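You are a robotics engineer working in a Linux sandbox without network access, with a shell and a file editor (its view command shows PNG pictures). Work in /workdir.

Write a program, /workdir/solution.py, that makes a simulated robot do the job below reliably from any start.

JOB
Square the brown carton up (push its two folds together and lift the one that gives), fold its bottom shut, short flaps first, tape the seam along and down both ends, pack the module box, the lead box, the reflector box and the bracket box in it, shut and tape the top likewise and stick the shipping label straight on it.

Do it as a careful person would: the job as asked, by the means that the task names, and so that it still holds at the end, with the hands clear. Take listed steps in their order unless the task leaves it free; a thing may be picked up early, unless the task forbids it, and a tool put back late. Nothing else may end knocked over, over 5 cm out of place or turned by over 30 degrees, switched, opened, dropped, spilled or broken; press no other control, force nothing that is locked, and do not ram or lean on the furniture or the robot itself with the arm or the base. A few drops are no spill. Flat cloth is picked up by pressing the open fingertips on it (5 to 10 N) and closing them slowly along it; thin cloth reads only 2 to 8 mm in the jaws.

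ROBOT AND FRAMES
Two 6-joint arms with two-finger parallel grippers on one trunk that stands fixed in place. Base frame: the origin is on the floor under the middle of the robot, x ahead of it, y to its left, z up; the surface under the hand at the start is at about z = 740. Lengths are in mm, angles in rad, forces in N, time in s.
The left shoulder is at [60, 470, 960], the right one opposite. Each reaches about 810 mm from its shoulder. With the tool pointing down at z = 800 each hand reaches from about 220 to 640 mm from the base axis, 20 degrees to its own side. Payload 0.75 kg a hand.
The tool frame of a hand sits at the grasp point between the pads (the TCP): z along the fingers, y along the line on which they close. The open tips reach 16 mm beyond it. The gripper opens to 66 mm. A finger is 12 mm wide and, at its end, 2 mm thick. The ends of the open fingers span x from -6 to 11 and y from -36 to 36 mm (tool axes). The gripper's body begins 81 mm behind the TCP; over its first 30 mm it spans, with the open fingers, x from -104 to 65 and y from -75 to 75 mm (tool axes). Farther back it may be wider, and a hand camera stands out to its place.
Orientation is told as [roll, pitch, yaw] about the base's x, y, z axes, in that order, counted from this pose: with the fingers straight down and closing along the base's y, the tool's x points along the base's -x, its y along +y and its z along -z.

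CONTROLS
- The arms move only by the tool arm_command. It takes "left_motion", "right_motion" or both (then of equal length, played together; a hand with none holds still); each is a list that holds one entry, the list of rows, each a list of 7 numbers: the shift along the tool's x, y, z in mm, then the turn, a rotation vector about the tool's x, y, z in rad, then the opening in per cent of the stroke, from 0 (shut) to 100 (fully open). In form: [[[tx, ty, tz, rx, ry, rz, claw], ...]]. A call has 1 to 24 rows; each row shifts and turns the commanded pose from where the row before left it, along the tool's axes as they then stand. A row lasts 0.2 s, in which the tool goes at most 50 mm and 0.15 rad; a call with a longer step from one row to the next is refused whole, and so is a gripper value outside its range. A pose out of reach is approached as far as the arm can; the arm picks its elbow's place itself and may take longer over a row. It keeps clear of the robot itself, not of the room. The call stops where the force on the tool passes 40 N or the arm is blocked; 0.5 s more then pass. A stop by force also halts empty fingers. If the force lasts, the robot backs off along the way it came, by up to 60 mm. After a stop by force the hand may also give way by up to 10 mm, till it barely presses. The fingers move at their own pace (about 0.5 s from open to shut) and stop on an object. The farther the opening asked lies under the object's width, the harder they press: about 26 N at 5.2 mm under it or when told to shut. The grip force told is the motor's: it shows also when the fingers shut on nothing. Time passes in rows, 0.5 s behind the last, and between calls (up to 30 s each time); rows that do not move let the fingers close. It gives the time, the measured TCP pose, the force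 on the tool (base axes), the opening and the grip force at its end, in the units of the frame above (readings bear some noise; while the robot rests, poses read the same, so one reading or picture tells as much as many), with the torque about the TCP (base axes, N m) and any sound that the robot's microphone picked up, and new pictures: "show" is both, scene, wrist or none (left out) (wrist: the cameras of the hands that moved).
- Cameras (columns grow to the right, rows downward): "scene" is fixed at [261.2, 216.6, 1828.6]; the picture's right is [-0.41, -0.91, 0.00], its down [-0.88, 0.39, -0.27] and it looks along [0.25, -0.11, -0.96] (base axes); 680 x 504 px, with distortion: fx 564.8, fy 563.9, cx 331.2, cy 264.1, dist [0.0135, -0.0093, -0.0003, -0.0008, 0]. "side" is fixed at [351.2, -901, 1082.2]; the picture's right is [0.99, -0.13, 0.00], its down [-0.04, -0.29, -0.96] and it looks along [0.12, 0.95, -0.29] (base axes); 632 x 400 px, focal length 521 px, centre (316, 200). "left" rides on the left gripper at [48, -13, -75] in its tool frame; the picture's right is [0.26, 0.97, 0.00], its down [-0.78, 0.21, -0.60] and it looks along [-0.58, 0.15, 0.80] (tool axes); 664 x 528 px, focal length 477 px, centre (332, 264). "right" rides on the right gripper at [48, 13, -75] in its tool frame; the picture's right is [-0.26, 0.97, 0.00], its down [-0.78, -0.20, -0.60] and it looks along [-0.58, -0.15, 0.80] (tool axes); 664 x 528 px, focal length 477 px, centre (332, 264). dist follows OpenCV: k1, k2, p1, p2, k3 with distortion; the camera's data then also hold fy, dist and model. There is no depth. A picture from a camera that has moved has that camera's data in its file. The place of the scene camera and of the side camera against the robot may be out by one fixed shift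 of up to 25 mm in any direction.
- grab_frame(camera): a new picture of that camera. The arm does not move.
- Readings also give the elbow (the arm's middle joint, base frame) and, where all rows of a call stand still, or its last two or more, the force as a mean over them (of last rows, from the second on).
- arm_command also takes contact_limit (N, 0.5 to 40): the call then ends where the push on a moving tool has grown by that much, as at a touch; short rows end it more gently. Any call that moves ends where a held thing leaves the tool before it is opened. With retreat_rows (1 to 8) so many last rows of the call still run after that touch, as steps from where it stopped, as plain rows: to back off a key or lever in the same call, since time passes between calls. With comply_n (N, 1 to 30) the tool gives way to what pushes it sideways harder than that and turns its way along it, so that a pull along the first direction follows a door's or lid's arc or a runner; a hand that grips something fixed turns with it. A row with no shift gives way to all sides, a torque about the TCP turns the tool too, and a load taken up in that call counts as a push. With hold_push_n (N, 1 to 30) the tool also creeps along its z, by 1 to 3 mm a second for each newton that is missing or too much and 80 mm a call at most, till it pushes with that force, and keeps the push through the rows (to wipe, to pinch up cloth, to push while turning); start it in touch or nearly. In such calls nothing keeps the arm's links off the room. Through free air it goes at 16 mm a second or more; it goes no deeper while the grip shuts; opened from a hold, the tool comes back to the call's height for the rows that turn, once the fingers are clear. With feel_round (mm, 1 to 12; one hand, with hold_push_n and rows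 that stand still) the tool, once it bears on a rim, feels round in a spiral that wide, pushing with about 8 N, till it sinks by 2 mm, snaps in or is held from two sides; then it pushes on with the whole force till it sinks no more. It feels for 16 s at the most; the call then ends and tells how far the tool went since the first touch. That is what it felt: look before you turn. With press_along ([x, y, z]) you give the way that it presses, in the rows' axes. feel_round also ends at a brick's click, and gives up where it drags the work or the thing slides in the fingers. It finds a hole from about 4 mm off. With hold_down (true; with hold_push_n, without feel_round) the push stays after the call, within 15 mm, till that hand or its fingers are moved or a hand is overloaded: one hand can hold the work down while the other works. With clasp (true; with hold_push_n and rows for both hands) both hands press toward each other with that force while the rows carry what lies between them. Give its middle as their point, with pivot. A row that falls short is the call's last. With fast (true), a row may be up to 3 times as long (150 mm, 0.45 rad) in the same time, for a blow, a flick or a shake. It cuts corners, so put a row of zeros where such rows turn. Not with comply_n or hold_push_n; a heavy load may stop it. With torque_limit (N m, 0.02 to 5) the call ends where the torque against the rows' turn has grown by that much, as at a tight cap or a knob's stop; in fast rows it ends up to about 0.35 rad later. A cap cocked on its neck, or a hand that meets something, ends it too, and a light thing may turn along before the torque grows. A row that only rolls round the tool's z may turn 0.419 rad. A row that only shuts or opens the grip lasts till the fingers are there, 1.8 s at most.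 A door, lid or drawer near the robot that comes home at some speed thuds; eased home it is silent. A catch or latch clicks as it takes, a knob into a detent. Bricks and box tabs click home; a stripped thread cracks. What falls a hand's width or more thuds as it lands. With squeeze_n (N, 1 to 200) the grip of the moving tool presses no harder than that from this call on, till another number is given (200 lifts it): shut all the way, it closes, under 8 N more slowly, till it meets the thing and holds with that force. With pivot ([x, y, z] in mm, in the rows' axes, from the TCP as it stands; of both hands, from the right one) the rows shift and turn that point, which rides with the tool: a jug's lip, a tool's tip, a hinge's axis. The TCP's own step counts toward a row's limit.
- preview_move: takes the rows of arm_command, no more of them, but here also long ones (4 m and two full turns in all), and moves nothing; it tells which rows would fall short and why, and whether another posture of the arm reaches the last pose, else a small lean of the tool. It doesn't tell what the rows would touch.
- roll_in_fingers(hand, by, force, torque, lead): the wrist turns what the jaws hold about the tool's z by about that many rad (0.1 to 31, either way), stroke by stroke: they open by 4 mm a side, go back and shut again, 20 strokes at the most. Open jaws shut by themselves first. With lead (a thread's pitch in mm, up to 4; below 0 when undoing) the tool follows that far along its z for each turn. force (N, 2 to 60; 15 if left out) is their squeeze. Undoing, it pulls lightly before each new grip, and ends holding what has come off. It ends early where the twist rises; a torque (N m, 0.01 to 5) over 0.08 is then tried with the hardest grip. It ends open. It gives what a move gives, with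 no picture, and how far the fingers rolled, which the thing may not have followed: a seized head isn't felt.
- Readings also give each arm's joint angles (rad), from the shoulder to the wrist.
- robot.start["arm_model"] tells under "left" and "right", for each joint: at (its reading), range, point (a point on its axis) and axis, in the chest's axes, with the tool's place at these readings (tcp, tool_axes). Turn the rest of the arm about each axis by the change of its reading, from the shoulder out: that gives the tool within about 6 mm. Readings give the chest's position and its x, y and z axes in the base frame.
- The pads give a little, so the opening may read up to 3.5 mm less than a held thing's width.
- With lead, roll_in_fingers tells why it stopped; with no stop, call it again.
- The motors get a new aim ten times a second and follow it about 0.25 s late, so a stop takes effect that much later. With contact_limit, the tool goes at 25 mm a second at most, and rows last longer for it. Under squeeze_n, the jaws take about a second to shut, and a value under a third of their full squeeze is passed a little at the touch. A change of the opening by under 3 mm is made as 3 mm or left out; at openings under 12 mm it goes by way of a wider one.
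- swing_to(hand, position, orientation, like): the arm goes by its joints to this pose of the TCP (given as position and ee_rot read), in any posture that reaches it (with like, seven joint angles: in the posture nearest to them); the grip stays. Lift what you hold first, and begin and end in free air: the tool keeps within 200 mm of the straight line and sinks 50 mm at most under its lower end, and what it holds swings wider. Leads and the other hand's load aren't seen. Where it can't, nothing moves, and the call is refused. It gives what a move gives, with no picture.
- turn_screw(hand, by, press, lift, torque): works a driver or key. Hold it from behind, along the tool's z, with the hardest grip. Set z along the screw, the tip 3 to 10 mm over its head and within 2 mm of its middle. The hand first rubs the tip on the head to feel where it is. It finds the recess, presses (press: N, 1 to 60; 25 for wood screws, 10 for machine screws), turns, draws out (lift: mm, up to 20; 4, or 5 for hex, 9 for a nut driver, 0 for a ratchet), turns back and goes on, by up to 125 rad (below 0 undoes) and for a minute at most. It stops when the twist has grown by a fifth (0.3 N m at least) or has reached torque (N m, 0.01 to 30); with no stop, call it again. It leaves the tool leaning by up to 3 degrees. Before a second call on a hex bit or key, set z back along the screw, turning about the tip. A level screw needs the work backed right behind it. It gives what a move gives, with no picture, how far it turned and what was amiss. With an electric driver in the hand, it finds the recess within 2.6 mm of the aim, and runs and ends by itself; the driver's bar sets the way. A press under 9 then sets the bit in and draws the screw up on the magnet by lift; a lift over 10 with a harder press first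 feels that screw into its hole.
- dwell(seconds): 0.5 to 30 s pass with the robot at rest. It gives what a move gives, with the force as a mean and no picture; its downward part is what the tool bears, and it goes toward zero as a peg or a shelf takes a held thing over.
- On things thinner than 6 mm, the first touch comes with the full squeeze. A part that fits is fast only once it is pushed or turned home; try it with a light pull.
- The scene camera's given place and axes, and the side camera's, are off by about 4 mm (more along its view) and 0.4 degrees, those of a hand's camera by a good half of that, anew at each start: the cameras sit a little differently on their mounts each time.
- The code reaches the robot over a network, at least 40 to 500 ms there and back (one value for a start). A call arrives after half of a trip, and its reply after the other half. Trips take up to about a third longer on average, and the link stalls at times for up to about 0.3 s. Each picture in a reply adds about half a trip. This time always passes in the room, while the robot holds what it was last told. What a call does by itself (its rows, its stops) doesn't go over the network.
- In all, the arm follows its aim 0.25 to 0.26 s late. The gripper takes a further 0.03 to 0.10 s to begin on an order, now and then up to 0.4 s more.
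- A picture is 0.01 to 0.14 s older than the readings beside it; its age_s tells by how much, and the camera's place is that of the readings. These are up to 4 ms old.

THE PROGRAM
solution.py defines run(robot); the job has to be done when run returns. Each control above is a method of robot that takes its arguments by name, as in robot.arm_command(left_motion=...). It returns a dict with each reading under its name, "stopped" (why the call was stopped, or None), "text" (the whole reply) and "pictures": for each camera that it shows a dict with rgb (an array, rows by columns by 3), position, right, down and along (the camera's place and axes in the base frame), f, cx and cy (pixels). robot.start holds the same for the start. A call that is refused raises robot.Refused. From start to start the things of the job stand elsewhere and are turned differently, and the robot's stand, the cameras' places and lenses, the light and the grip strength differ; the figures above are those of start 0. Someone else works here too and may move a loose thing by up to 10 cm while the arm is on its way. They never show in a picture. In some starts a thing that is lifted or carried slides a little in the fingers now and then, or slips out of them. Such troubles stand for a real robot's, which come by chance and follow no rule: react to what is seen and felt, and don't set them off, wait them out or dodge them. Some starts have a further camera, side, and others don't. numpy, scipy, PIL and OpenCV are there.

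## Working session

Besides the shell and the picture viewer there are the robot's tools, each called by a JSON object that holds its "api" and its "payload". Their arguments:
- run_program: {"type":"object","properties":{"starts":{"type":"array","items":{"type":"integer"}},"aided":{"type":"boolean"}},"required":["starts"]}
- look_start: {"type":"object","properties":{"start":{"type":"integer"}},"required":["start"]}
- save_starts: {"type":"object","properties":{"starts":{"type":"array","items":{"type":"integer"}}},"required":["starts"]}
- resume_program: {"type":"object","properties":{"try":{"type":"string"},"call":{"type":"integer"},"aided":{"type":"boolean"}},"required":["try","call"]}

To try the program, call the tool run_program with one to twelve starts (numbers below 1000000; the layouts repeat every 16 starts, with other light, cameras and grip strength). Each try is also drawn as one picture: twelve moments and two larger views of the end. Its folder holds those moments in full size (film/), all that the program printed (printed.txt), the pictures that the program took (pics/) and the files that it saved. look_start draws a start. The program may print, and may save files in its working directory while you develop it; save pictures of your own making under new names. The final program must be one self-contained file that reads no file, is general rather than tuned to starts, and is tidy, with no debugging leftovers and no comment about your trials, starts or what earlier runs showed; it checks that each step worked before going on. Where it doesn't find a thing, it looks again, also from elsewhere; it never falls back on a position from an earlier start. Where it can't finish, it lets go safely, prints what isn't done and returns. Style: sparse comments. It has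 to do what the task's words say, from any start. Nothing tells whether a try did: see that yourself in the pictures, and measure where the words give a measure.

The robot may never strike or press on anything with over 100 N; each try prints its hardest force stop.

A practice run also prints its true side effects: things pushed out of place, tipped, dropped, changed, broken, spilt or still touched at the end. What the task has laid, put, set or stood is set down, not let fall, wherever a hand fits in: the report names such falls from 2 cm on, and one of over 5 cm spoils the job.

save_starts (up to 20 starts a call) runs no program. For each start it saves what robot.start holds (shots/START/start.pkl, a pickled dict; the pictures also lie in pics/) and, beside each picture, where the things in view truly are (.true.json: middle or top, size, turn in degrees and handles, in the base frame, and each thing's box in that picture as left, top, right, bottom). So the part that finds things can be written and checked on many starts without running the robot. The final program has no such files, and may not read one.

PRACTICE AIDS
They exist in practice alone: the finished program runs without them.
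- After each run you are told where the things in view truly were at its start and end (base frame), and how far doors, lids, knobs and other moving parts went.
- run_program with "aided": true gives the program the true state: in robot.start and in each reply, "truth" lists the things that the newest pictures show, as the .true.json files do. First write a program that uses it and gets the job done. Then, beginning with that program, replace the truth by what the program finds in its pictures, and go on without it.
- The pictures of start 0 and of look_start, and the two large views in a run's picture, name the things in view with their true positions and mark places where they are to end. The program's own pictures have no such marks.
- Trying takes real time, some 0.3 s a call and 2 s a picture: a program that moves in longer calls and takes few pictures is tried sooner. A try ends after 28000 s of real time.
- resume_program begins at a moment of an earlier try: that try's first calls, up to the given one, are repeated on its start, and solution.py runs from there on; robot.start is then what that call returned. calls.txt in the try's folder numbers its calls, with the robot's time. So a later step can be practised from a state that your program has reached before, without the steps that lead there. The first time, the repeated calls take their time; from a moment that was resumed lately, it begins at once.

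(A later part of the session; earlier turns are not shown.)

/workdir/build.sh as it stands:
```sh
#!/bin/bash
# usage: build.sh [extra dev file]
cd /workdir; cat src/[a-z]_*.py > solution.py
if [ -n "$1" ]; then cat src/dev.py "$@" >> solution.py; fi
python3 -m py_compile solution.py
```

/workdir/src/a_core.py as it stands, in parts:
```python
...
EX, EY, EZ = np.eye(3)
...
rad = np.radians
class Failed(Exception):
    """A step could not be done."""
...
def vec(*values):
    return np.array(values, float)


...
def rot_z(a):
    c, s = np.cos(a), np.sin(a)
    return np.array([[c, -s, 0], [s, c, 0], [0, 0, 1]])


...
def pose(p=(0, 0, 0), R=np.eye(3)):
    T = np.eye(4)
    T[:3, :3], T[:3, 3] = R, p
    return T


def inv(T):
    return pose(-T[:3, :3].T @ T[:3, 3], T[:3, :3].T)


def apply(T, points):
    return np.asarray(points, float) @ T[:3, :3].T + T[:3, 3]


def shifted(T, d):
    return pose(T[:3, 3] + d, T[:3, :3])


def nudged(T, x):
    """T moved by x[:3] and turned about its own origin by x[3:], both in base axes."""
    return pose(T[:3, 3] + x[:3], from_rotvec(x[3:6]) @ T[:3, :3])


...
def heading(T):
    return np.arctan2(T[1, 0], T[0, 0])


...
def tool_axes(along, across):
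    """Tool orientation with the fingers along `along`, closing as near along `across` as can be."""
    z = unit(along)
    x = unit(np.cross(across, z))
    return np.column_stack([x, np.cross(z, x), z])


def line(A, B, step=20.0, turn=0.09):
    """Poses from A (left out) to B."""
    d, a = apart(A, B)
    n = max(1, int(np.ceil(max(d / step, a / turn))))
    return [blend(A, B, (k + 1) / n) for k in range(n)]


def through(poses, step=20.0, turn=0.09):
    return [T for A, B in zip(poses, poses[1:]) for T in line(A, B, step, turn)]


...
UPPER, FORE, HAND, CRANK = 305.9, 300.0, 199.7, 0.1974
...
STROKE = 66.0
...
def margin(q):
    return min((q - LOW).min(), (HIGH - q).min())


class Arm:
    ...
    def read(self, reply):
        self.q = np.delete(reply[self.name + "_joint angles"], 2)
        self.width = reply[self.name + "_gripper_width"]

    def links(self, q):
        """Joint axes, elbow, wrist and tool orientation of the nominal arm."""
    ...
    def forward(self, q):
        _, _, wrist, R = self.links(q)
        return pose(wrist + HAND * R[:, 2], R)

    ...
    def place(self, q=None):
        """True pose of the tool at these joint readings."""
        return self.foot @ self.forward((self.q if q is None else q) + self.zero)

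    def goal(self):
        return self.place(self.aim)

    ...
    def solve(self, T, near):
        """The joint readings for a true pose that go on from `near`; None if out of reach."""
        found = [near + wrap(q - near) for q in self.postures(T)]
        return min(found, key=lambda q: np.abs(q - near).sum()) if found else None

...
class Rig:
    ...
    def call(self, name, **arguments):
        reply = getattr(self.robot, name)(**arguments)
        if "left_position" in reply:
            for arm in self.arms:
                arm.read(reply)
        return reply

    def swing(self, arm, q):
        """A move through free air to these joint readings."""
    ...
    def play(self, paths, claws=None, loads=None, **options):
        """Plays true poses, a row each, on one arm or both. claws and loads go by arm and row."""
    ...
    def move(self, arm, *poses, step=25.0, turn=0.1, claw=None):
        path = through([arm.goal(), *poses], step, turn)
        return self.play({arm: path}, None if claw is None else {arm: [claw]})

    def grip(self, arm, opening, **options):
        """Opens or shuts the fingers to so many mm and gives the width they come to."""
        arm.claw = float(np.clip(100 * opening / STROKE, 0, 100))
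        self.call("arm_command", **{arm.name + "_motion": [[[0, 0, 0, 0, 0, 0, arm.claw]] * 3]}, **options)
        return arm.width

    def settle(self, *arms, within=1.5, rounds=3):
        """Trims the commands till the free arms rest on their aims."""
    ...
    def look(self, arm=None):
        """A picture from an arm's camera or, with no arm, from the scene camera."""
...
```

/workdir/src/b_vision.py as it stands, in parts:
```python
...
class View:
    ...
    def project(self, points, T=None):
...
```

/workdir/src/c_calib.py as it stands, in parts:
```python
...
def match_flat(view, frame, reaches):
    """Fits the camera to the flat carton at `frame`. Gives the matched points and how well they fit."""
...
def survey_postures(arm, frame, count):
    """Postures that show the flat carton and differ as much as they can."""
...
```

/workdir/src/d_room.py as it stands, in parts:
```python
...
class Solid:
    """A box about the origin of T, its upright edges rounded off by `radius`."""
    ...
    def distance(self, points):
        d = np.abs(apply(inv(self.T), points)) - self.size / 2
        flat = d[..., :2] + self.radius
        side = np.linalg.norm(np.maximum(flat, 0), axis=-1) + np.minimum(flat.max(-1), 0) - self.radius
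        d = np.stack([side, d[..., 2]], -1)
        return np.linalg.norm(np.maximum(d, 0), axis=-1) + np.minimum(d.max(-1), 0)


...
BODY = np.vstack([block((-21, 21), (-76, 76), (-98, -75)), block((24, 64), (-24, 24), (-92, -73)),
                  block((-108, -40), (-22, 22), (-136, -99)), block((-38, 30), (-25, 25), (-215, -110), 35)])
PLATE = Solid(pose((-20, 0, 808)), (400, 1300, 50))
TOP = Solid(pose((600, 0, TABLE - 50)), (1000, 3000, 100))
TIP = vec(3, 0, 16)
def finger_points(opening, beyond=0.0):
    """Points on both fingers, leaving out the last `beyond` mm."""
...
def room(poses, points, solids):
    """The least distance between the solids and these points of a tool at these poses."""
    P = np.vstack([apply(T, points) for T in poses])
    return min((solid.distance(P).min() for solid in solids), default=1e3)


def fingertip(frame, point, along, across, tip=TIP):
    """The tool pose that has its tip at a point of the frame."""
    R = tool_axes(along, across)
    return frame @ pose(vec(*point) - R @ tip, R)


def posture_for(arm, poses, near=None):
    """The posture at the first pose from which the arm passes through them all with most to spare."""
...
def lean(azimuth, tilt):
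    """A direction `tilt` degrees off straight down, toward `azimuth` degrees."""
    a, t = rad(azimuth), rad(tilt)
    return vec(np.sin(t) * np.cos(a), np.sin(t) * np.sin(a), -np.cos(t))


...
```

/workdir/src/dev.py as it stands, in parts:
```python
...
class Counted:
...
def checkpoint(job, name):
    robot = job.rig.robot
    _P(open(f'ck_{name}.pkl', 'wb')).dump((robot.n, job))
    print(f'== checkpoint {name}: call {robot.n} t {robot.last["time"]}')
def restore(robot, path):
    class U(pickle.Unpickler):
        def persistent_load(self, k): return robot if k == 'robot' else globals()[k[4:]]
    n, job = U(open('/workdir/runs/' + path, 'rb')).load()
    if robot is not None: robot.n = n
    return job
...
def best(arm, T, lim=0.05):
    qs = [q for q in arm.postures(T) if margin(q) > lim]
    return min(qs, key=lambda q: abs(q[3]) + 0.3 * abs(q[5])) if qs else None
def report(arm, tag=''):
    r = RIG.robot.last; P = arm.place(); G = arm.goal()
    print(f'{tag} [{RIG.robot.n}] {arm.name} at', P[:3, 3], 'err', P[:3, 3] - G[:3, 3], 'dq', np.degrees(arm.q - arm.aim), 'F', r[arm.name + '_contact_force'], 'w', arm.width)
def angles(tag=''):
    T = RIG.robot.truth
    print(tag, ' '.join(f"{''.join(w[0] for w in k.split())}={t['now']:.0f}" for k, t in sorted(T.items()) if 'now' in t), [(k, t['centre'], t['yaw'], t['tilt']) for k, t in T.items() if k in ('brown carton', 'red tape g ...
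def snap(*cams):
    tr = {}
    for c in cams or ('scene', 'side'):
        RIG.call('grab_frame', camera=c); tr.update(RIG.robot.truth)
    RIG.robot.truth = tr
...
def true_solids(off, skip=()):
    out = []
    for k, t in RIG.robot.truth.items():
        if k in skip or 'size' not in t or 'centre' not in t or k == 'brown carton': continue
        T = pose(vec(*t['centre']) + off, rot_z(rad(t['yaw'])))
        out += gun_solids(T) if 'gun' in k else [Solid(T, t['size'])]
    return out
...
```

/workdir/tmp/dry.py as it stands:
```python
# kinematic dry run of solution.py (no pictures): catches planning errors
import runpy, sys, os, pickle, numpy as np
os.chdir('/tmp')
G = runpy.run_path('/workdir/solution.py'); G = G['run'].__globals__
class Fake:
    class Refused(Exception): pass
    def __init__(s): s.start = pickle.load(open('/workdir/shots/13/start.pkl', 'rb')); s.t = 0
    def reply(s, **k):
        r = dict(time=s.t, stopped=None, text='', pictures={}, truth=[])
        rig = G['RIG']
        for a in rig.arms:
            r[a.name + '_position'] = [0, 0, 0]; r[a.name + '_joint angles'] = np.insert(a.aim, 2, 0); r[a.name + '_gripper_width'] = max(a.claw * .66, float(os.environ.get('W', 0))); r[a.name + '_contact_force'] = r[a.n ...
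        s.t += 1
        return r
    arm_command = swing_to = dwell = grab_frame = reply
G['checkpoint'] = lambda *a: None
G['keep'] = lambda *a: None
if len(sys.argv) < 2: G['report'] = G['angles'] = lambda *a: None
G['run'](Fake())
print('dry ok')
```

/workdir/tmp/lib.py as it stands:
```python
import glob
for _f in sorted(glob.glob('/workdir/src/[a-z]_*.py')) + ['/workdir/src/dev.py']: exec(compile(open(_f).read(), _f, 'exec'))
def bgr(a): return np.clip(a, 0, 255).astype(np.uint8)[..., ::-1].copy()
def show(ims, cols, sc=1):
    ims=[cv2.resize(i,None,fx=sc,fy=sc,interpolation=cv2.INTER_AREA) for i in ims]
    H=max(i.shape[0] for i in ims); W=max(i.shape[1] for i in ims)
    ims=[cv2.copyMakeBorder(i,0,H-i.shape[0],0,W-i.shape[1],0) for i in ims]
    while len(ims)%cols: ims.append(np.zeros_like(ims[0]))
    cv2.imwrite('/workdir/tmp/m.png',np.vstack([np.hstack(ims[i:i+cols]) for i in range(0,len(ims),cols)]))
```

View /workdir/tmp/m.png

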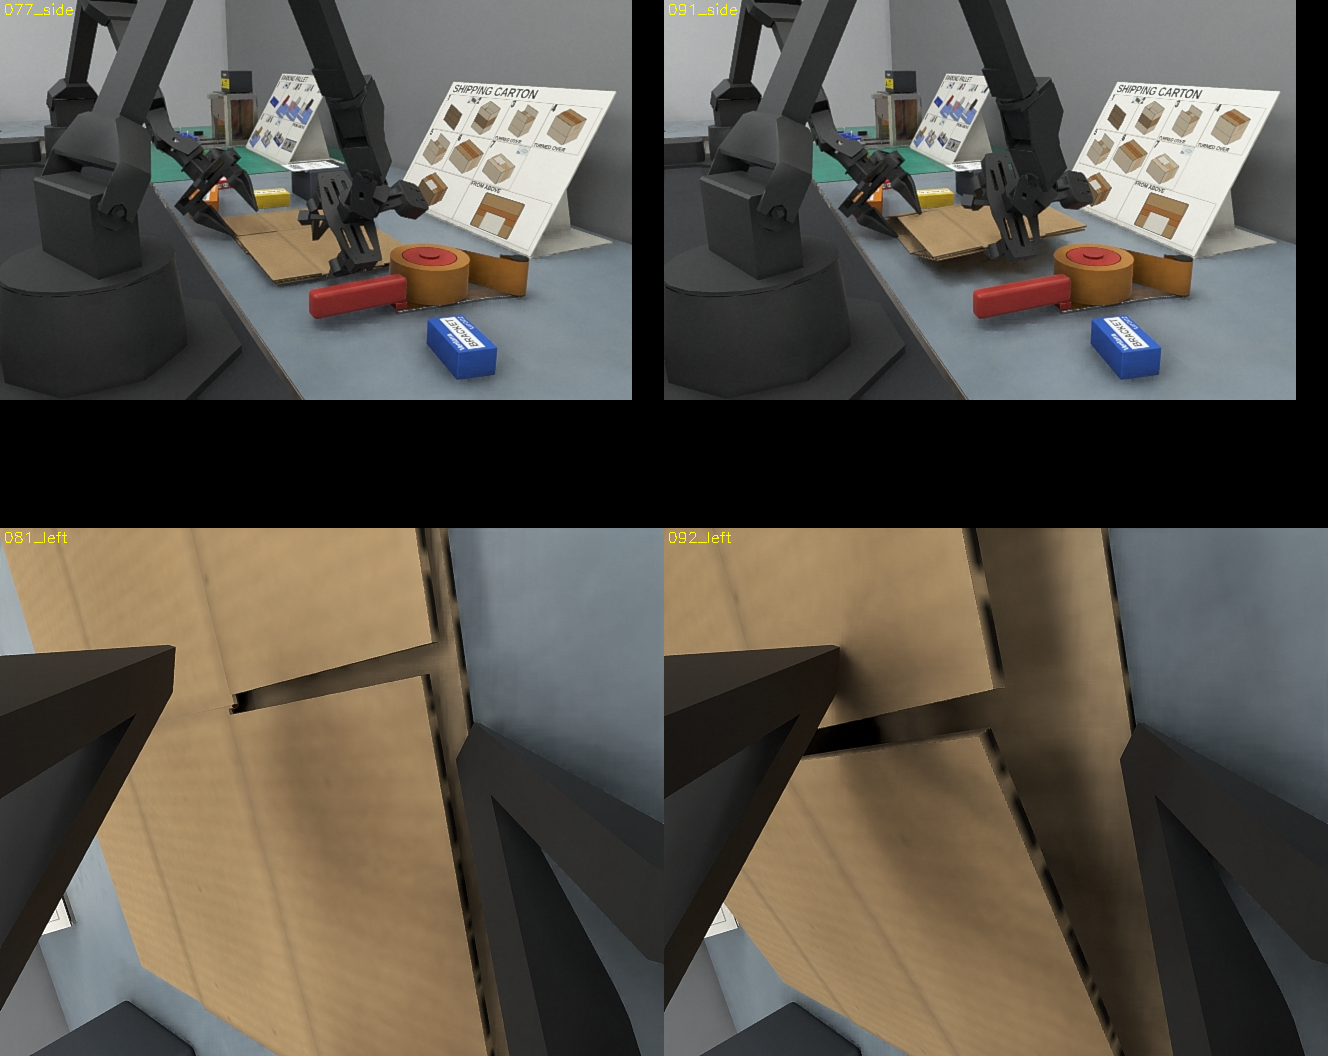

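```bash
cd /workdir; cat > tmp/t.py <<'E'
exec(open('/workdir/tmp/lib.py').read())
job=restore(None,'021_start13/ck_half.pkl'); rig=job.rig; L=rig.left
F = nudged(job.frame, vec(7, 0, 0, 0, 0, rad(-2)))
P=np.vstack([BODY, finger_points(0)])
out=[]
for az in range(-50,31,10):
  for t in range(35,75,5):
    for roll in range(-90,91,15):
      z=lean(az,t); R=tool_axes(z,(0,0,-1))@rot_z(rad(roll))
      def lt(x,zz): return F@pose(vec(x,-15,zz)-R@vec(3,0,16),R)
      ps=[lt(-132,14),lt(-117,4)]
      pl=room(ps,P,[PLATE]); Q=apply(inv(F)@ps[1],np.vstack([BODY,finger_points(0,25)]))
      sp=posture_for(L,ps)[0]
      out.append((min(pl-5,-126.5-Q[:,0].max(),Q[:,2].min()-4,sp*40),az,t,roll,pl,Q[:,0].max(),Q[:,2].min(),sp))
out.sort(reverse=True)
for o in out[:12]: print(np.array(o))
E
python3 tmp/t.py
```

```text
[  -5.8  -10.    45.    15.    -0.8 -121.3   10.6    0.5]
[  -6.   -10.    45.    30.    -0.3 -120.5    9.4    0.5]
[  -6.2    0.    45.     0.    -1.2 -125.7   12.7    0.5]
[  -6.5    0.    45.    60.    -1.5 -121.2    9.3    0.5]
[  -6.7   10.    45.    75.    -1.3 -119.8   10.6    0.4]
[  -6.8    0.    50.    90.    -1.8 -126.7   10.3    0.4]
[  -6.8   20.    50.    90.    -1.8 -121.8   10.3    0.3]
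[  -6.8  -20.    50.    90.    -1.8 -121.8   10.3    0.5]
[  -6.8  -20.    50.     0.    -1.8 -122.3    4.3    0.5]
[  -6.8  -10.    45.     0.    -1.8 -123.    12.7    0.5]
[  -6.9    0.    45.    90.    -1.9 -119.8   12.6    0.5]
[  -7.3  -20.    45.    15.     2.2 -119.2   10.6    0.6]
```

```bash
cd /workdir; cat tmp/t2.py; python3 tmp/t2.py
```

```text
exec(open('/workdir/tmp/lib.py').read())
import json
ims=[]
for s in range(16):
    st=pickle.load(open(f'shots/{s}/start.pkl','rb'))
    v=View(st['pictures']['scene'])
    xs=np.arange(860,60,-3.0); ys=np.arange(620,-620,-3.0)
    im=bgr(v.flatten(pose((0,0,745)),xs,ys))
    def px(p): return (int((620-p[1])/3),int((860-p[0])/3))
    tr={}
    for f in glob.glob(f'shots/{s}/pics/*.true.json'):
        d=json.load(open(f)); d=d if isinstance(d,list) else d.get('things',d)
        for t in d: tr[t['name']]=t
    for k,t in tr.items():
        if 'size' in t and 'centre' in t:
            T=pose(t['centre'],rot_z(rad(t['yaw']))); a,b=t['size'][0]/2,t['size'][1]/2
            c=[(-a,-b,0),(a,-b,0),(a,b,0),(-a,b,0)]
            if k=='brown carton': c=[(-110,-126,0),(260,-126,0),(260,126,0),(-110,126,0)]
            cv2.polylines(im,[np.array([px(p) for p in apply(T,c)])],True,(0,255,0),1)
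    cv2.line(im,px((180,620)),px((180,-620)),(0,0,255),1); cv2.line(im,px((400,620)),px((400,-620)),(255,255,0),1);cv2.line(im,px((860,0)),px((60,0)),(255,255,0),1)
    cv2.putText(im,str(s),(3,14),0,0.5,(0,255,255),1)
    ims.append(im)
show(ims,4)
```

View /workdir/tmp/m.png

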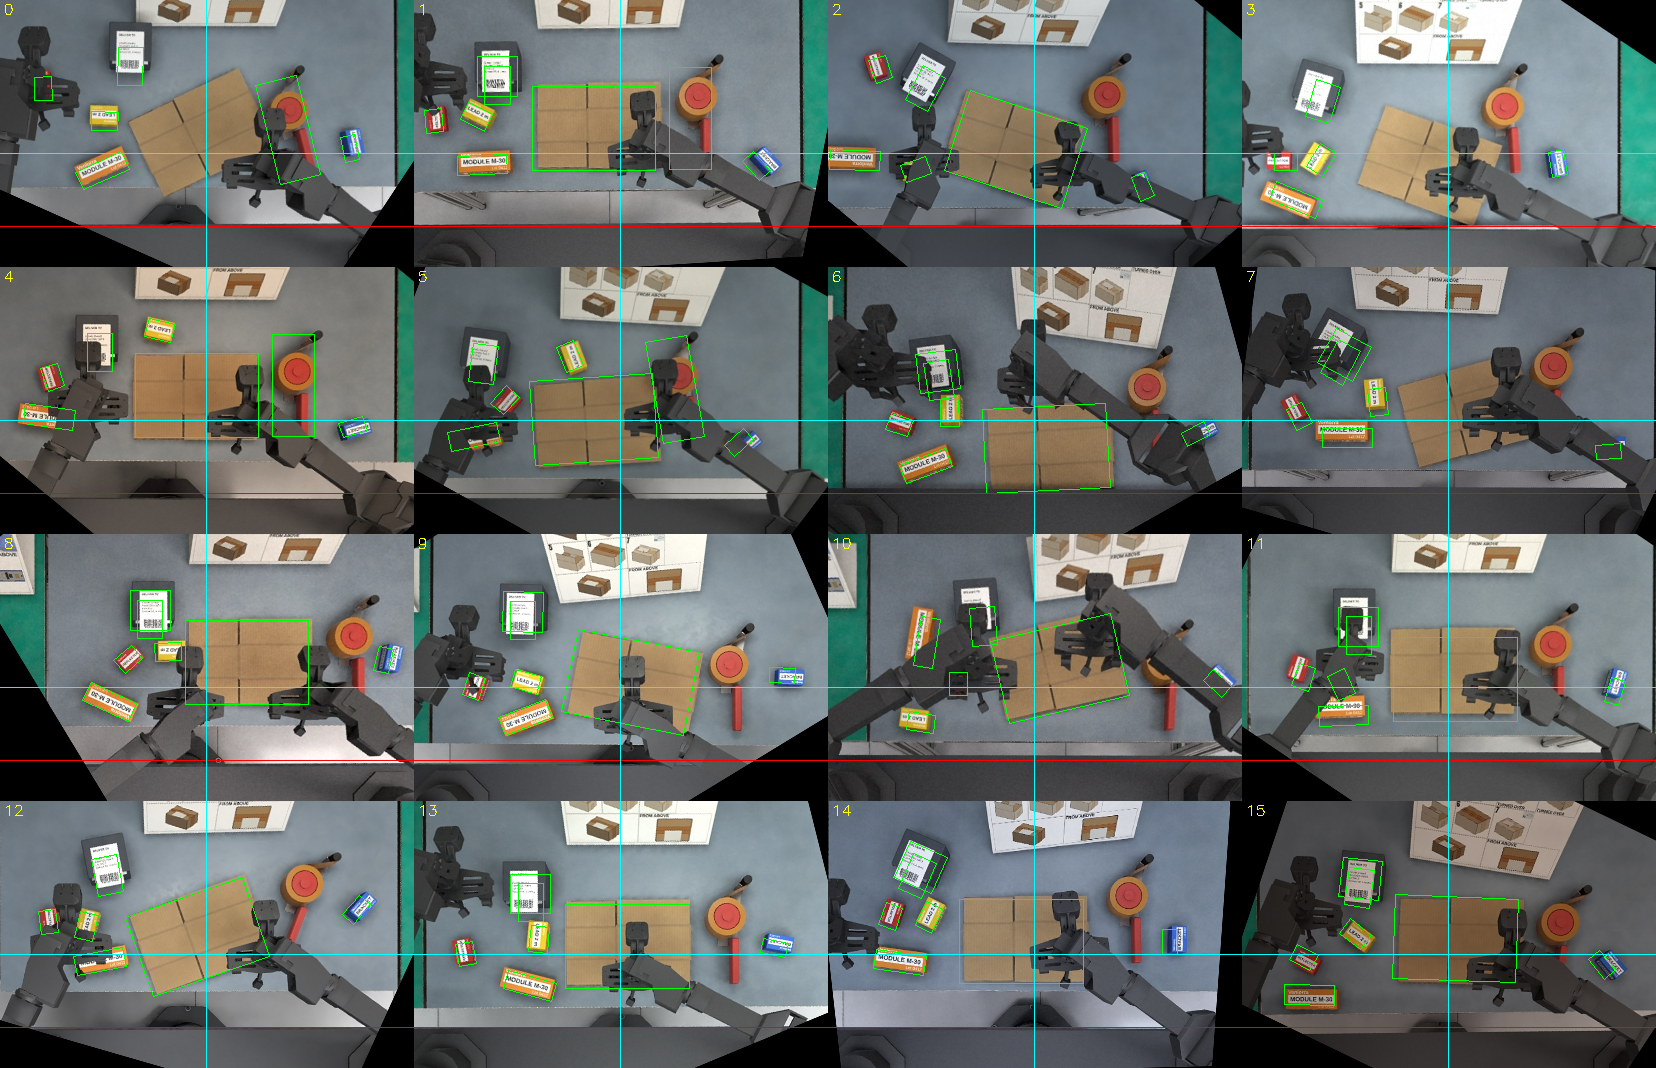

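```bash
cd /workdir; grep -h '#' runs/0[12]*/printed.txt | grep -v 'joints allow' | cut -c1-300 | sort | uniq | head -20; grep -h 'stopped' runs/0[12]*/printed.txt | cut -c1-250 | sort | uniq | head; tail -5 runs/023_start13/calls.txt | cut -c1-250
```

```text
   #101 arm_command: stops so far: 1, the hardest at 41 N
   #104 arm_command: stops so far: 1, the hardest at 41 N
   #107 arm_command: stops so far: 1, the hardest at 41 N
   #99 arm_command: stops so far: 1, the hardest at 41 N
stopped: stopped in row 2 (left hand): the force on the tool passed its limit at 48 N (the readings are from after the stop); the commanded pose is now the measured one
stopped: stopped in row 2 (left hand): the force on the tool passed its limit at 50 N (the readings are from after the stop); the commanded pose is now the measured one
stopped: stopped in row 3 (left hand): the force on the tool passed its limit at 40 N (the readings are from after the stop); the commanded pose is now the measured one
stopped: stopped in row 4 (left hand): the force on the tool passed its limit at 45 N (the readings are from after the stop); the commanded pose is now the measured one
stopped: stopped in row 6 (left hand): the force on the tool passed its limit at 40 N (the readings are from after the stop); the commanded pose is now the measured one
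stopped: stopped in row 6 (left hand): the force on the tool passed its limit at 41 N (the readings are from after the stop); the commanded pose is now the measured one
stopped: stopped in row 7 (right hand): the force on the tool passed its limit at 40 N (the readings are from after the stop); the commanded pose is now the measured one
105 125.6 s grab_frame
106 125.8 s grab_frame
107 127.5 s arm_command
108 127.6 s grab_frame
109 127.8 s grab_frame
```

```bash
cd /workdir; cat >> src/d_room.py <<'E'


def arm_solids(arm):
    _, elbow, wrist, _ = arm.links(arm.aim)
    T = arm.goal()
    fore = pose((elbow + wrist) / 2, tool_axes(wrist - elbow, vec(0.3, 1, 0.1)))
    return [Solid(fore, (70, 70, FORE + 50), 30), Solid(T @ pose((0, 0, -25)), (54, arm.width + 56, 82)),
            Solid(T @ pose((0, 0, -86)), (44, 154, 26)), Solid(T @ pose((-22, 0, -105)), (176, 50, 68)),
            Solid(T @ pose((0, 0, -170)), (70, 70, 100), 20)]


def clearance(arm, q, points, solids):
    """The least room that the hand, what it carries and the forearm have in this posture."""
    _, elbow, wrist, R = arm.links(q + arm.zero)
    P = np.vstack([points @ R.T + wrist + HAND * R[:, 2], np.linspace(elbow, wrist, 7)])
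    P = apply(arm.foot, P)
    least = np.min([solid.distance(P) for solid in solids], axis=0)
    return min(least[:-7].min(), least[-7:].min() - 38)


def route(arm, goal, points, solids, want=28.0):
    """Postures that lead to `goal` by straight joint moves with room to spare, or None."""
    def tool(q):
        return arm.forward(q)[:3, 3]

    ends = [(tool(q), min(clearance(arm, q, points, solids), want) - 4) for q in (arm.aim, goal)]

    def free(a, b):
        n = 2 + int(np.abs((b - a) * (620, 620, 500, 200, 250, 110)).sum() / 35)
        for t in sorted(np.linspace(0, 1, n), key=lambda t: abs(t - 0.5)):
            q = a + t * (b - a)
            need = min([want] + [least + 0.15 * np.linalg.norm(tool(q) - p) for p, least in ends])
            if clearance(arm, q, points, solids) < need:
                return False
        return True

    def raised(q, up, back):
        T = shifted(arm.place(q) @ pose((0, 0, -back)), up * EZ)
        found = arm.solve(T, q)
        return found if found is not None and margin(found) > 0 and found[2] > 0.35 else None

    if free(arm.aim, goal):
        return [goal]
    lifts = [(60, 0), (0, 70), (120, 30), (60, 110), (200, 60), (280, 110)]
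    outs = [arm.aim] + [q for q in (raised(arm.aim, *lift) for lift in lifts) if q is not None and free(arm.aim, q)]
    ins = [goal] + [q for q in (raised(goal, *lift) for lift in lifts) if q is not None and free(q, goal)]
    pairs = sorted(((i, j) for i in range(len(outs)) for j in range(len(ins))), key=sum)
    for i, j in pairs[1:]:
        if free(outs[i], ins[j]):
            return [outs[i]] * (i > 0) + [ins[j]] * (j > 0) + [goal]
    rng = np.random.default_rng(0)
    for _ in range(250):
        a, b = outs[rng.integers(len(outs))], ins[rng.integers(len(ins))]
        via = a + rng.uniform(0.2, 0.8, 6) * (b - a) + rng.normal(0, 0.3, 6) - vec(0, 0.3, 0, 0, 0, 0)
        if margin(via) > 0.05 and via[2] > 0.4 and free(a, via) and free(via, b):
            return [a, via, b, goal]
    return None


def travel(rig, arm, goal, solids, carried=()):
    """Takes the arm through free air to a posture."""
    other = rig.right if arm is rig.left else rig.left
    points = np.vstack([BODY, finger_points(max(arm.width, arm.claw * STROKE / 100)), *carried])
    solids = [*solids, PLATE, TOP, *arm_solids(other)]
    way = route(arm, goal, points, solids) or route(arm, goal, points, solids, 12.0)
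    if way is None:
        raise Failed(f"the {arm.name} arm finds no free way")
    for q in way:
        first = arm.aim
        n = int(np.ceil(np.abs((q - first) * (1, 1, 1, 0.6, 0.8, 0.3)).max() / 0.7 - 1e-3))
        for k in range(1, n + 1):
            between = first + (q - first) * k / n
            if k < n and abs(between[4]) < 0.15:
                between[4] = np.copysign(0.15, between[4])
            if not rig.swing(arm, between) and not (k < n and np.allclose(arm.q, arm.aim, atol=0.1)):
                raise Failed(f"the {arm.name} arm cannot swing on")
E
cat > tmp/e12.py <<'E'
def locate_flat(rig, arm, frame, solids):
    q = survey_postures(arm, frame, 8)
    q = min(q, key=lambda q: np.abs(q - arm.aim).sum())
    travel(rig, arm, q, solids); rig.call('dwell', seconds=0.5)
    view = rig.look(arm)
    P, found, n = match_flat(view, frame, (80, 50, 30, 16, 8, 6))
    def moved(v): return nudged(frame, vec(v[0], v[1], 0, 0, 0, v[2] / 100))
    fit = least_squares(lambda v: ((view.project(apply(moved(v), P)) - found) * n).sum(1), np.zeros(3), loss='soft_l1')
    print('located', fit.x, np.sqrt(np.mean(fit.fun ** 2)))
    return moved(fit.x)
def run(robot):
    global RIG
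    robot = Counted(robot); job = restore(robot, '008_start13/ck_cal.pkl'); RIG = rig = job.rig
    L, R = rig.left, rig.right; F = job.frame
    snap('scene'); off = F[:3, 3] - vec(425, 55, 740); solids = true_solids(off); print('off', off)
    def dp(F, z): return fingertip(F, (0, -60, z), lean(-60, 12), (0, 1, 0))
    rig.grip(L, 0)
    travel(rig, L, best(L, dp(F, 50)), solids)
    rig.move(L, dp(F, 12), step=8); rig.loads['left'] = [(vec(0, 0, 9), TIP)]; rig.play({L: [dp(F, 10)] * 2}); report(L)
    G = shifted(F, vec(50, 15, 0))
    rig.move(L, dp(G, 10), step=5); report(L); rig.loads['left'] = (); rig.move(L, dp(G, 70))
    F = job.frame = locate_flat(rig, L, G, solids); snap('scene'); angles(); print(F[:3, 3], np.degrees(heading(F)))
    job.off = off; job.solids = solids
    checkpoint(job, 'drag')
    def lt(x, z): return fingertip(F, (x, -15, z), lean(-25, 45), (0, 0, -1), vec(3, 34, 16))
    def rt(y, z, a): return fingertip(F, (-45, y, z), lean(90, a), (0, 1, 0), vec(3, -34, 16))
    rig.grip(L, 66)
    travel(rig, L, posture_for(L, through([lt(-134, 51), lt(-134, 50), lt(-134, 6), lt(-120, 0)]), L.aim)[1], solids)
    travel(rig, R, best(R, rt(-268, 70, 40)), solids)
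    rig.play({L: through([L.goal(), lt(-135, 7)], 8), R: line(R.goal(), rt(-268, 8, 40))}); rig.settle(L, R, within=1)
    rig.play({L: line(L.goal(), lt(-121, 7), 3)})
    rig.play({L: line(L.goal(), lt(-121, 3), 2)}); rig.loads['left'] = [(vec(0, 0, 14), vec(3, 34, 16))]; rig.play({L: [L.goal()] * 2}); report(L); snap('left', 'side'); angles()
    rig.play({R: through([R.goal(), rt(-268, 0, 40), rt(-248, 0, 40)], 4)})
    def arc(psi): return rt(-110 - 138 * np.cos(rad(psi)), 138 * np.sin(rad(psi)), np.interp(psi, [0, 15], [40, 55]))
    rig.play({R: [arc(p) for p in np.arange(1, 18.1, 1)]}); snap('side'); angles('stage 1')
    rig.loads['left'] = (); rig.move(L, L.goal() @ pose((0, 0, -70)), step=10)
    F = nudged(F, vec(4, 0, 0, 0, 0, rad(-1)))
    def rt2(psi, r, a): return fingertip(F, (-43, -110 - r * np.cos(rad(psi)), r * np.sin(rad(psi))), lean(90, a), (0, 1, 0), vec(3, -34, 16))
    rig.move(R, rt2(9, 138, 50), step=5); snap('side'); angles('right lowered')
    def lc(x, z): return fingertip(F, (x, -15, z), lean(-10, 52), (0, 0, -1), vec(3, 2, 16))
    rig.grip(L, 0); rig.move(L, lc(-140, 60), lc(-135, 9)); rig.settle(L); snap('left'); rig.move(L, lc(-114, 9), lc(-114, 3), step=4)
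    rig.loads['left'] = [(vec(0, 0, 14), TIP)]; rig.play({L: [L.goal()] * 2}); report(L); snap('left', 'side'); angles()
    def arc(p): return rt2(p - 1, np.interp(p, [10, 60], [138, 134]), np.interp(p, [10, 40, 90, 130], [50, 62, 55, 25]))
    for a, b in [(10, 26), (26, 50), (50, 70), (70, 90)]:
        ps = np.arange(a + 2, b + .1, 2)
        rig.play({R: [arc(p) for p in ps]}); report(L); report(R); snap('side'); angles(str(b))
    job.F = F; checkpoint(job, 'sq')
    for a, b in [(90, 70), (70, 50), (50, 114), (114, 90), (90, 60)]:
        rig.play({R: [arc(p) for p in np.linspace(a, b, 2 + abs(a - b) // 4)[1:]]}); snap('side'); angles(f'to {b}')
E
./build.sh tmp/e12.py; sed -i "s/^G\['checkpoint'\]/for _n in ('locate_flat',):\n    if _n in G: G[_n] = lambda rig, arm, frame, *a: frame\nG['checkpoint']/" tmp/dry.py; python3 tmp/dry.py
```

```text
off [-1.3  2.5  0. ]
[473.7  72.5 740. ] 0.1724211207686925
dry ok
```

{"api": "resume_program", "payload": {"try": "008_start13", "call": 53, "aided": true}}

```text
start 13: the program crashed; ended at 87 s after 12 calls; force stops 0; side effects: none; picture: runs/024_start13/film.png
truly, at the start (base frame, mm): brown carton middle [425.0, 55.0, 742.0], turned -90.0 degrees; module box middle [305.0, 272.0, 758.0], turned -105.0 degrees; brown carton inside top [380.0, 55.0, 818.0], turned -90.0 degrees; lead box middle [445.0, 244.0, 755.0], turned 174.0 degrees; reflector box middle [401.0, 463.0, 751.0], turned 10.0 degrees; bracket box middle [419.0, -461.0, 756.0], turned 79.0 degrees; shipping label middle [555.0, 270.0, 815.0], turned -90.0 degrees; brown carton back bottom flap middle [336.0, -95.0, 751.0], turned to 0.0 degrees (shut 90.0, open 0.0); brown carton front bottom flap middle [336.0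, 55.0, 742.0], turned to 0.0 degrees (shut 90.0, open 0.0); brown carton right bottom flap middle [340.0, -130.0, 744.0], turned to -0.0 degrees (shut 90.0, open 0.0); brown carton left bottom flap middle [340.0, 90.0, 748.0], turned to 0.0 degrees (shut 90.0, open 0.0); label feeder middle [581.0, 270.0, 777.0], turned -90.0 degrees; brown carton back wall middle [425.0, -95.0, 751.0], turned to 178.0 degrees (shut 90.0, open 0.0); brown carton right wall middle [425.0, -130.0, 744.0], turned to 2.0 degrees (shut 90.0, open 0.0); brown carton left wall middle [425.0, 90.0, 748.0], turned to 2.0 degrees (shut 90.0, open 0.0); brown carton back top flap middle [514.0, -95.0, 751.0], turned to 0.0 degrees (shut 90.0, open 0.0)
truly, at the end (base frame, mm): brown carton middle [428.0, 56.0, 742.0], turned -90.0 degrees; module box middle [305.0, 272.0, 758.0], turned -105.0 degrees; brown carton inside top [384.0, 56.0, 818.0], turned -90.0 degrees; lead box middle [445.0, 244.0, 755.0], turned 174.0 degrees; reflector box middle [401.0, 463.0, 751.0], turned 10.0 degrees; bracket box middle [419.0, -461.0, 756.0], turned 79.0 degrees; shipping label middle [555.0, 270.0, 815.0], turned -90.0 degrees; label feeder middle [581.0, 270.0, 777.0], turned -90.0 degrees; brown carton left wall middle [428.0, 91.0, 748.0], turned to 2.0 degrees (shut 90.0, open 0.0); brown carton left top flap middle [513.0, 91.0, 748.0], turned to 0.0 degrees (shut 90.0, open 0.0); brown carton left bottom flap middle [343.0, 91.0, 748.0], turned to 0.0 degrees (shut 90.0, open 0.0); brown carton front top flap middle [517.0, 56.0, 742.0], turned to 0.1 degrees (shut 90.0, open 0.0); brown carton front bottom flap middle [339.0, 56.0, 742.0], turned to 0.1 degrees (shut 90.0, open 0.0); brown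 carton back wall middle [428.0, -94.0, 751.0], turned to 178.0 degrees (shut 90.0, open 0.0); brown carton back top flap middle [517.0, -94.0, 751.0], turned to 0.0 degrees (shut 90.0, open 0.0); brown carton back bottom flap middle [340.0, -94.0, 751.0], turned to 0.0 degrees (shut 90.0, open 0.0)
truly, parts that move: brown carton back bottom flap turns from 90 (shut) to 0 (open) degrees: 0 at the start, 0 to 0 on the way, 0 at the end; brown carton front bottom flap turns from 90 (shut) to 0 (open) degrees: 0 at the start, 0 to 0.1 on the way, 0.1 at the end; brown carton right bottom flap turns from 90 (shut) to 0 (open) degrees: -0 at the start, -0 to -0 on the way, -0 at the end; brown carton left bottom flap turns from 90 (shut) to 0 (open) degrees: 0 at the start, 0 to 0 on the way, 0 at the end; brown carton back wall turns from 90 (shut) to 0 (open) degrees: 178 at the start, 178 to 178 on the way, 178 at the end; brown carton right wall turns from 90 (shut) to 0 (open) degrees: 2 at the start, 2 to 2 on the way, 2 at the end; brown carton left wall turns from 90 (shut) to 0 (open) degrees: 2 at the start, 2 to 2 on the way, 2 at the end; brown carton back top flap turns from 90 (shut) to 0 (open) degrees: 0 at the start, 0 to 0 on the way, 0 at the end
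off [-1.3  2.5  0. ]
 [60] left at [424.2   0.9 767.9] err [-1.1  0.5  1.9] dq [ 0.1 -0.5  0.6 -0.1 -0.2  0. ] F [-3.4, 6.9, 21.9] w 0.0
 [61] left at [458.2   0.5 767.6] err [-17.  -14.9   1.7] dq [ 1.7  0.  -0.4  1.4  0.6 -0.1] F [-15.9, 7.0, 15.6] w 0.0
Traceback (most recent call last):
  File "solution.py", line 874, in run
    F = job.frame = locate_flat(rig, L, G, solids); snap('scene'); angles(); print(F[:3, 3], np.degrees(heading(F)))
                    ~~~~~~~~~~~^^^^^^^^^^^^^^^^^^^
  File "solution.py", line 858, in locate_flat
    P, found, n = match_flat(view, frame, (80, 50, 30, 16, 8, 6))
    ^^^^^^^^^^^
TypeError: cannot unpack non-iterable NoneType object
```

```bash
cd /workdir; for r in 013 014 015 016; do echo "=== $r"; sed -n '/^def run/,$p' runs/${r}_start13/solution.py | cut -c1-220 | tail -12; grep -v 'joints allow' runs/${r}_start13/printed.txt | cut -c1-150 | sed 's/\[(.brown carton.,//' | tail -14; done
```

```text
=== 013
    print(room([lt(-135,7)], pts, S+[TOP, PLATE]), [room([rt(-270,1,a)], pts, S) for a in (25,30,35,40,45)])
    print([np.degrees(q) for q in L.postures(lt(-135, 7))], [np.degrees(q) for q in R.postures(rt(-270, 1, 35))])
    rig.swing(L, best(L, lt(-140, 60))); rig.swing(R, best(R, rt(-268, 80, 35)))
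    rig.play({L: line(L.goal(), lt(-135, 7)), R: line(R.goal(), rt(-268, 8, 35))}); rig.settle(L, R, within=1); report(L); report(R)
    snap('left', 'right')
    rig.play({L: line(L.goal(), lt(-119, 6), 3)}); report(L); snap('left')
    rig.play({L: line(L.goal(), lt(-119, -25), 5)}); report(L); snap('left', 'side'); angles()
    rig.play({R: through([R.goal(), rt(-268, -2, 35), rt(-252, -2, 35)], 4)}); report(R); snap('right', 'side'); angles()
    def arc(psi): return rt(-110 - 140 * np.cos(rad(psi)), -2 + 140 * np.sin(rad(psi)), np.interp(psi, [0, 15], [35, 55]))
    for a, b in [(0, 8), (8, 20)]:
        rig.play({R: [arc(p) for p in np.arange(a + 1, b + .1, 1)]}); report(L); report(R); snap('side', 'left'); angles()
    checkpoint(job, 'half')
 [61] left at [279.6 140.7 840.8] err [-13.8 111.   56.7] dq [ -1.6 -21.1  19.3  17.1  -0.8   4.6] F [-1.6, 4.7, 3.3] w 65.9
 [61] right at [ 385.5 -191.2  779.2] err [-2.   0.7 -1.4] dq [ 0.2  0.1  0.2  0.5 -0.1 -0.4] F [4.1, 1.9, -2.0] w 65.9
 [64] left at [279.7 139.9 841.2] err [-29.6 110.2  58.2] dq [  0.8 -21.7  20.1  18.9   0.5   4.9] F [-0.2, 4.3, 2.6] w 65.9
 [66] left at [279.7 139.9 841.2] err [-29.6 110.2  89.2] dq [  0.8 -26.8  21.7  22.9  -0.6  -0.4] F [-0.7, 3.9, 2.4] w 65.9
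 bbf=0 btf=0 bw=178 fbf=0 lbf=0 lw=2 rbf=-0 rtf=-0 rw=2 [('red tape gun', [454.0, -310.0, 769.0], 0.0, 0)]
 [69] right at [ 391.5 -175.8  774.8] err [4.1 0.2 4.2] dq [-0.2 -0.4 -0.4 -0.6  0.1  0.8] F [-5.3, -7.4, 8.4] w 65.9
 bbf=0 btf=0 bw=178 fbf=0 lbf=0 lw=2 rbf=-0 rtf=-0 rw=2 [('red tape gun', [454.0, -310.0, 769.0], 0.0, 0)]
 [72] left at [280.1 139.9 841.3] err [-29.3 110.2  89.2] dq [  0.8 -26.8  21.6  22.9  -0.5  -0.4] F [0.1, 2.8, 2.7] w 65.9
 [72] right at [ 385.3 -178.7  793.3] err [-2.1  0.2  0.3] dq [ 0.1 -0.2  0.4  0.2 -0.  -0.3] F [5.7, 4.3, -5.9] w 65.9
 bbf=0 btf=0 bw=178 fbf=0 lbf=0 lw=2 rbf=-0 rtf=-0 rw=2 [('red tape gun', [454.0, -310.0, 769.0], 0.0, 0)]
 [75] left at [280.2 139.3 841.1] err [-29.1 109.5  89. ] dq [  0.8 -26.6  21.5  22.9  -0.5  -0.4] F [-0.2, 3.0, 1.7] w 65.9
 [75] right at [ 384.8 -178.2  822.9] err [-2.6 -0.5 -0. ] dq [-0.1 -0.   0.2 -0.4  0.5  0.2] F [3.0, 0.2, -5.4] w 65.9
 bbf=0 btf=0 bw=178 fbf=0 lbf=0 lw=2 rbf=-0 rtf=-0 rw=2 [('red tape gun', [454.0, -310.0, 769.0], 0.0, 0)]
== checkpoint half: call 77 t 93.2
=== 014
    pts = np.vstack([BODY, finger_points(0, 10)])
    print(room([lt(-135,1)], pts, [PLATE]), posture_for(L, [lt(-135,1), lt(-100, 60)]))
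    print(rig.swing(L, posture_for(L, [lt(-140,60), lt(-135, 1)])[1]), rig.swing(R, best(R, rt(30, -200, 80))))
    rig.play({L: line(L.goal(), lt(-140, 8)), R: line(R.goal(), rt(30, -200, 18))}, {L: [0], R: [0]}); rig.settle(L, R, within=1); report(L); report(R)
    rig.play({R: line(R.goal(), rt(30, -200, -15), 5)}); report(R); snap('side'); angles()
    rig.play({L: through([L.goal(), lt(-140, 1), lt(-122, 1)], 3)}); report(L); snap('left', 'side'); angles()
    def arc(p): return lt(-50.5 - 70 * np.cos(rad(p)), 3 + 70 * np.sin(rad(p)))
    for a, b in [(0, 20), (20, 55)]:
        rig.play({L: [arc(p) for p in np.arange(a + 2, b + .1, 2)]}); report(L); snap('side', 'left'); angles()
    rig.move(L, lt(-140, 50)); snap('side', 'left'); angles()
    rig.call('dwell', seconds=10); snap('side'); angles()
    checkpoint(job, 'flap')
True True
 [59] left at [279.1 -78.8 805.5] err [ 0.9 -5.2 43. ] dq [ 0.1 -4.7 -0.5  6.3  3.5 -7.1] F [0.1, -0.9, 2.2] w 0.0
 [59] right at [ 455.5 -148.6  772.4] err [ 0. -1. -1.] dq [-0.  -0.1  0.4 -0.  -0.7 -0.2] F [-4.0, -2.4, 3.1] w 0.0
 [60] right at [ 461.6 -143.2  766.5] err [ 6.1  4.3 26. ] dq [ 0.1 -3.3  0.8 -0.3 -0.4  0.1] F [-13.5, -11.1, 30.1] w 0.0
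 bbf=0 btf=0 bw=178 fbf=-0 ftf=-0 lbf=0 lw=2 rbf=0 rw=2 [('red tape gun', [454.0, -310.0, 769.0], 0.0, 0)]
 [62] left at [297.  -80.5 806.1] err [ 0.7 -6.9 50.6] dq [ 0.3 -5.4 -0.4  6.1  3.9 -6.5] F [-2.4, 9.8, 3.3] w 0.0
 bbf=0 btf=0 bw=178 fbf=-0 ftf=0 lbf=0 lw=2 rbf=0 rw=2 [('red tape gun', [454.0, -310.0, 769.0], 0.0, 0)]
 [65] left at [307.5 -88.4 833.2] err [  5.6 -14.9  51.8] dq [ 0.6 -3.6 -3.5  1.8  5.2 -2.7] F [0.4, 1.2, -4.9] w 0.0
 bbf=0 btf=0 bw=178 fbf=-0 ftf=0 lbf=0 lw=2 rbf=0 rw=2 [('red tape gun', [454.0, -310.0, 769.0], 0.0, 0)]
 [68] left at [339.1 -89.2 867.6] err [ 12.5 -15.8  53.5] dq [ 0.9 -2.5 -5.  -5.3  5.4  3.7] F [-0.1, -0.1, -5.2] w 0.0
 bbf=0 btf=0 bw=178 fbf=-0 ftf=0 lbf=0 lw=2 rbf=0 rw=2 [('red tape gun', [454.0, -310.0, 769.0], 0.0, 0)]
 bbf=0 btf=0 bw=178 fbf=-0 ftf=0 lbf=0 lw=2 rbf=0 rw=2 [('red tape gun', [454.0, -310.0, 769.0], 0.0, 0)]
 bbf=0 btf=0 bw=178 fbf=-0 ftf=0 lbf=0 lw=2 rbf=0 rw=2 [('red tape gun', [454.0, -310.0, 769.0], 0.0, 0)]
== checkpoint flap: call 75 t 104.5
=== 015
    robot = Counted(robot); job = restore(robot, '008_start13/ck_cal.pkl'); RIG = rig = job.rig
    L, R = rig.left, rig.right; F = job.frame
    def lt(x, z, y=-135): return fingertip(F, (x, y, z), lean(-50, 35), (1, 0, 0), vec(3, 0, 16))
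    def rt(x, y, z, a=20): return fingertip(F, (x, y, z), lean(70, a), (0, 1, 0))
    rig.swing(L, posture_for(L, [lt(-140,60), lt(-135, 1)])[1]); report(L); print(robot.last['text'][:600])
    print(preview(L, *line(L.goal(), lt(-140, 1), 10)))
    print(preview(L, *line(L.goal(), lt(-240, 60), 10)))
    print(preview(L, *line(L.goal(), lt(-340, 160), 20)))
    rig.swing(R, best(R, rt(30, -200, 80)))
    print(preview(L, *line(L.goal(), lt(-140, 1), 10)))
    print(preview(L, *line(L.goal(), lt(-20, 60), 10)))
    snap()
left_elbow: [125.8, 243.1, 1153.9]
right_position: [208.4, -658.7, 1078.2]
right_ee_rot: [0.003, 0.007, 0.0]
right_contact_force: [2.9, -3.9, 2.4]
right_ft_torque: [-0.12, -0.13, -0.02]
right_gripper_width: 65.9
right_gripper_force: 0.1
right_joint angles: [-0.901, -0.386, 0.0, 1.899, -0.005, 1.637, -0.902]
right_elbow: [23.8
left hand would fall short: row 1, 2, 3, 4, 5, 6 (row 1: the arm would meet the robot's body; short by 4.0 mm and 0.0 rad; no clear posture reaches th
left hand would fall short: row 2, 3, 4, 5, 6, 7, 8, 9, 10, 11 (row 2: the arm would meet the robot's body; short by 3.0 mm and 0.0 rad; no clear post
left hand would fall short: row 2, 3, 4, 5, 6, 7, 8, 9, 10, 11, 12 (row 2: the arm would meet the robot's body; short by 15.0 mm and 0.0 rad; another 
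left hand would fall short: row 1, 2, 3, 4, 5, 6 (row 1: the arm would meet the robot's body; short by 4.0 mm and 0.0 rad; no clear posture reaches th
every row is in reach
=== 016
            if r:
                P = apply(r[0], pts); i = PLATE.distance(P).argmin()
                print('plate', r[1][:30], round(room([r[0]], pts, [PLATE])), 'tool pt', pts[i], 'at', P[i])
    # arm to arm
    for k in range(8):
        A = pose((380, 150, 900), tool_axes(lean(-60, 30), (np.cos(k * 0.8), np.sin(k * 0.8), 0)))
        B = pose((380, -110, 900), tool_axes(lean(60, 30), (np.cos(k * 2.1), np.sin(k * 2.1), 0)))
        if best(L, A) is None or best(R, B) is None or not (rig.swing(L, best(L, A)) and rig.swing(R, best(R, B))): continue
        r = probe(L, A, shifted(A, (0, -240, 0)))
        if r:
            P, Q = apply(r[0], pts), apply(R.place(), pts); d = np.linalg.norm(P[:, None] - Q[None], axis=2); i, j = np.unravel_index(d.argmin(), d.shape)
            print('arms', r[1][:40], round(d.min()), pts[i], pts[j])
plate the arm would meet the robot's -6 tool pt [ 9.  35.5 16. ] at [172.9 159.7 826.7]
plate joint 6 at its end (1 is at th 94 tool pt [ 9.  35.5 16. ] at [  4.2 159.7 926.7]
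plate the arm would meet the robot's -2 tool pt [-21.   76.  -86.5] at [177.9  63.8 823.5]
plate the arm would meet the robot's -2 tool pt [-12.2  46.3 -10.4] at [171.9  86.1 831.4]
plate the arm would meet the robot's 2 tool pt [-108.  -22.  -99.] at [100.5  52.9 834.7]
plate the arm would meet the robot's -2 tool pt [ -3.  -35.5  16. ] at [161.1  53.7 830.8]
plate the arm would meet the robot's -1 tool pt [-21. -76. -75.] at [175.1  72.3 831.8]
plate the arm would meet the robot's -2 tool pt [ -7.6 -40.9   2.8] at [166.8  58.9 830.7]
plate the arm would meet the robot's -7 tool pt [ 21. -76. -75.] at [171.8 130.4 825.7]
plate the arm would meet the robot's -6 tool pt [ 64. -24. -73.] at [ 83.2 185.3 827.4]
plate joint 6 at its end (1 is at th -17 tool pt [ 64.  24. -73.] at [153.9  95.5 815.9]
plate the arm would meet the robot's -5 tool pt [12.6 40.9  2.8] at [175.4  80.  827. ]
arms the arm would meet the other arm 8 [ -3. -33.  16.] [  9.  -35.5  16. ]
arms joint 6 at its end (1 is at the shoulder 97 [ 27.   62.5 -50. ] [-26.  -62.5 -50. ]
```

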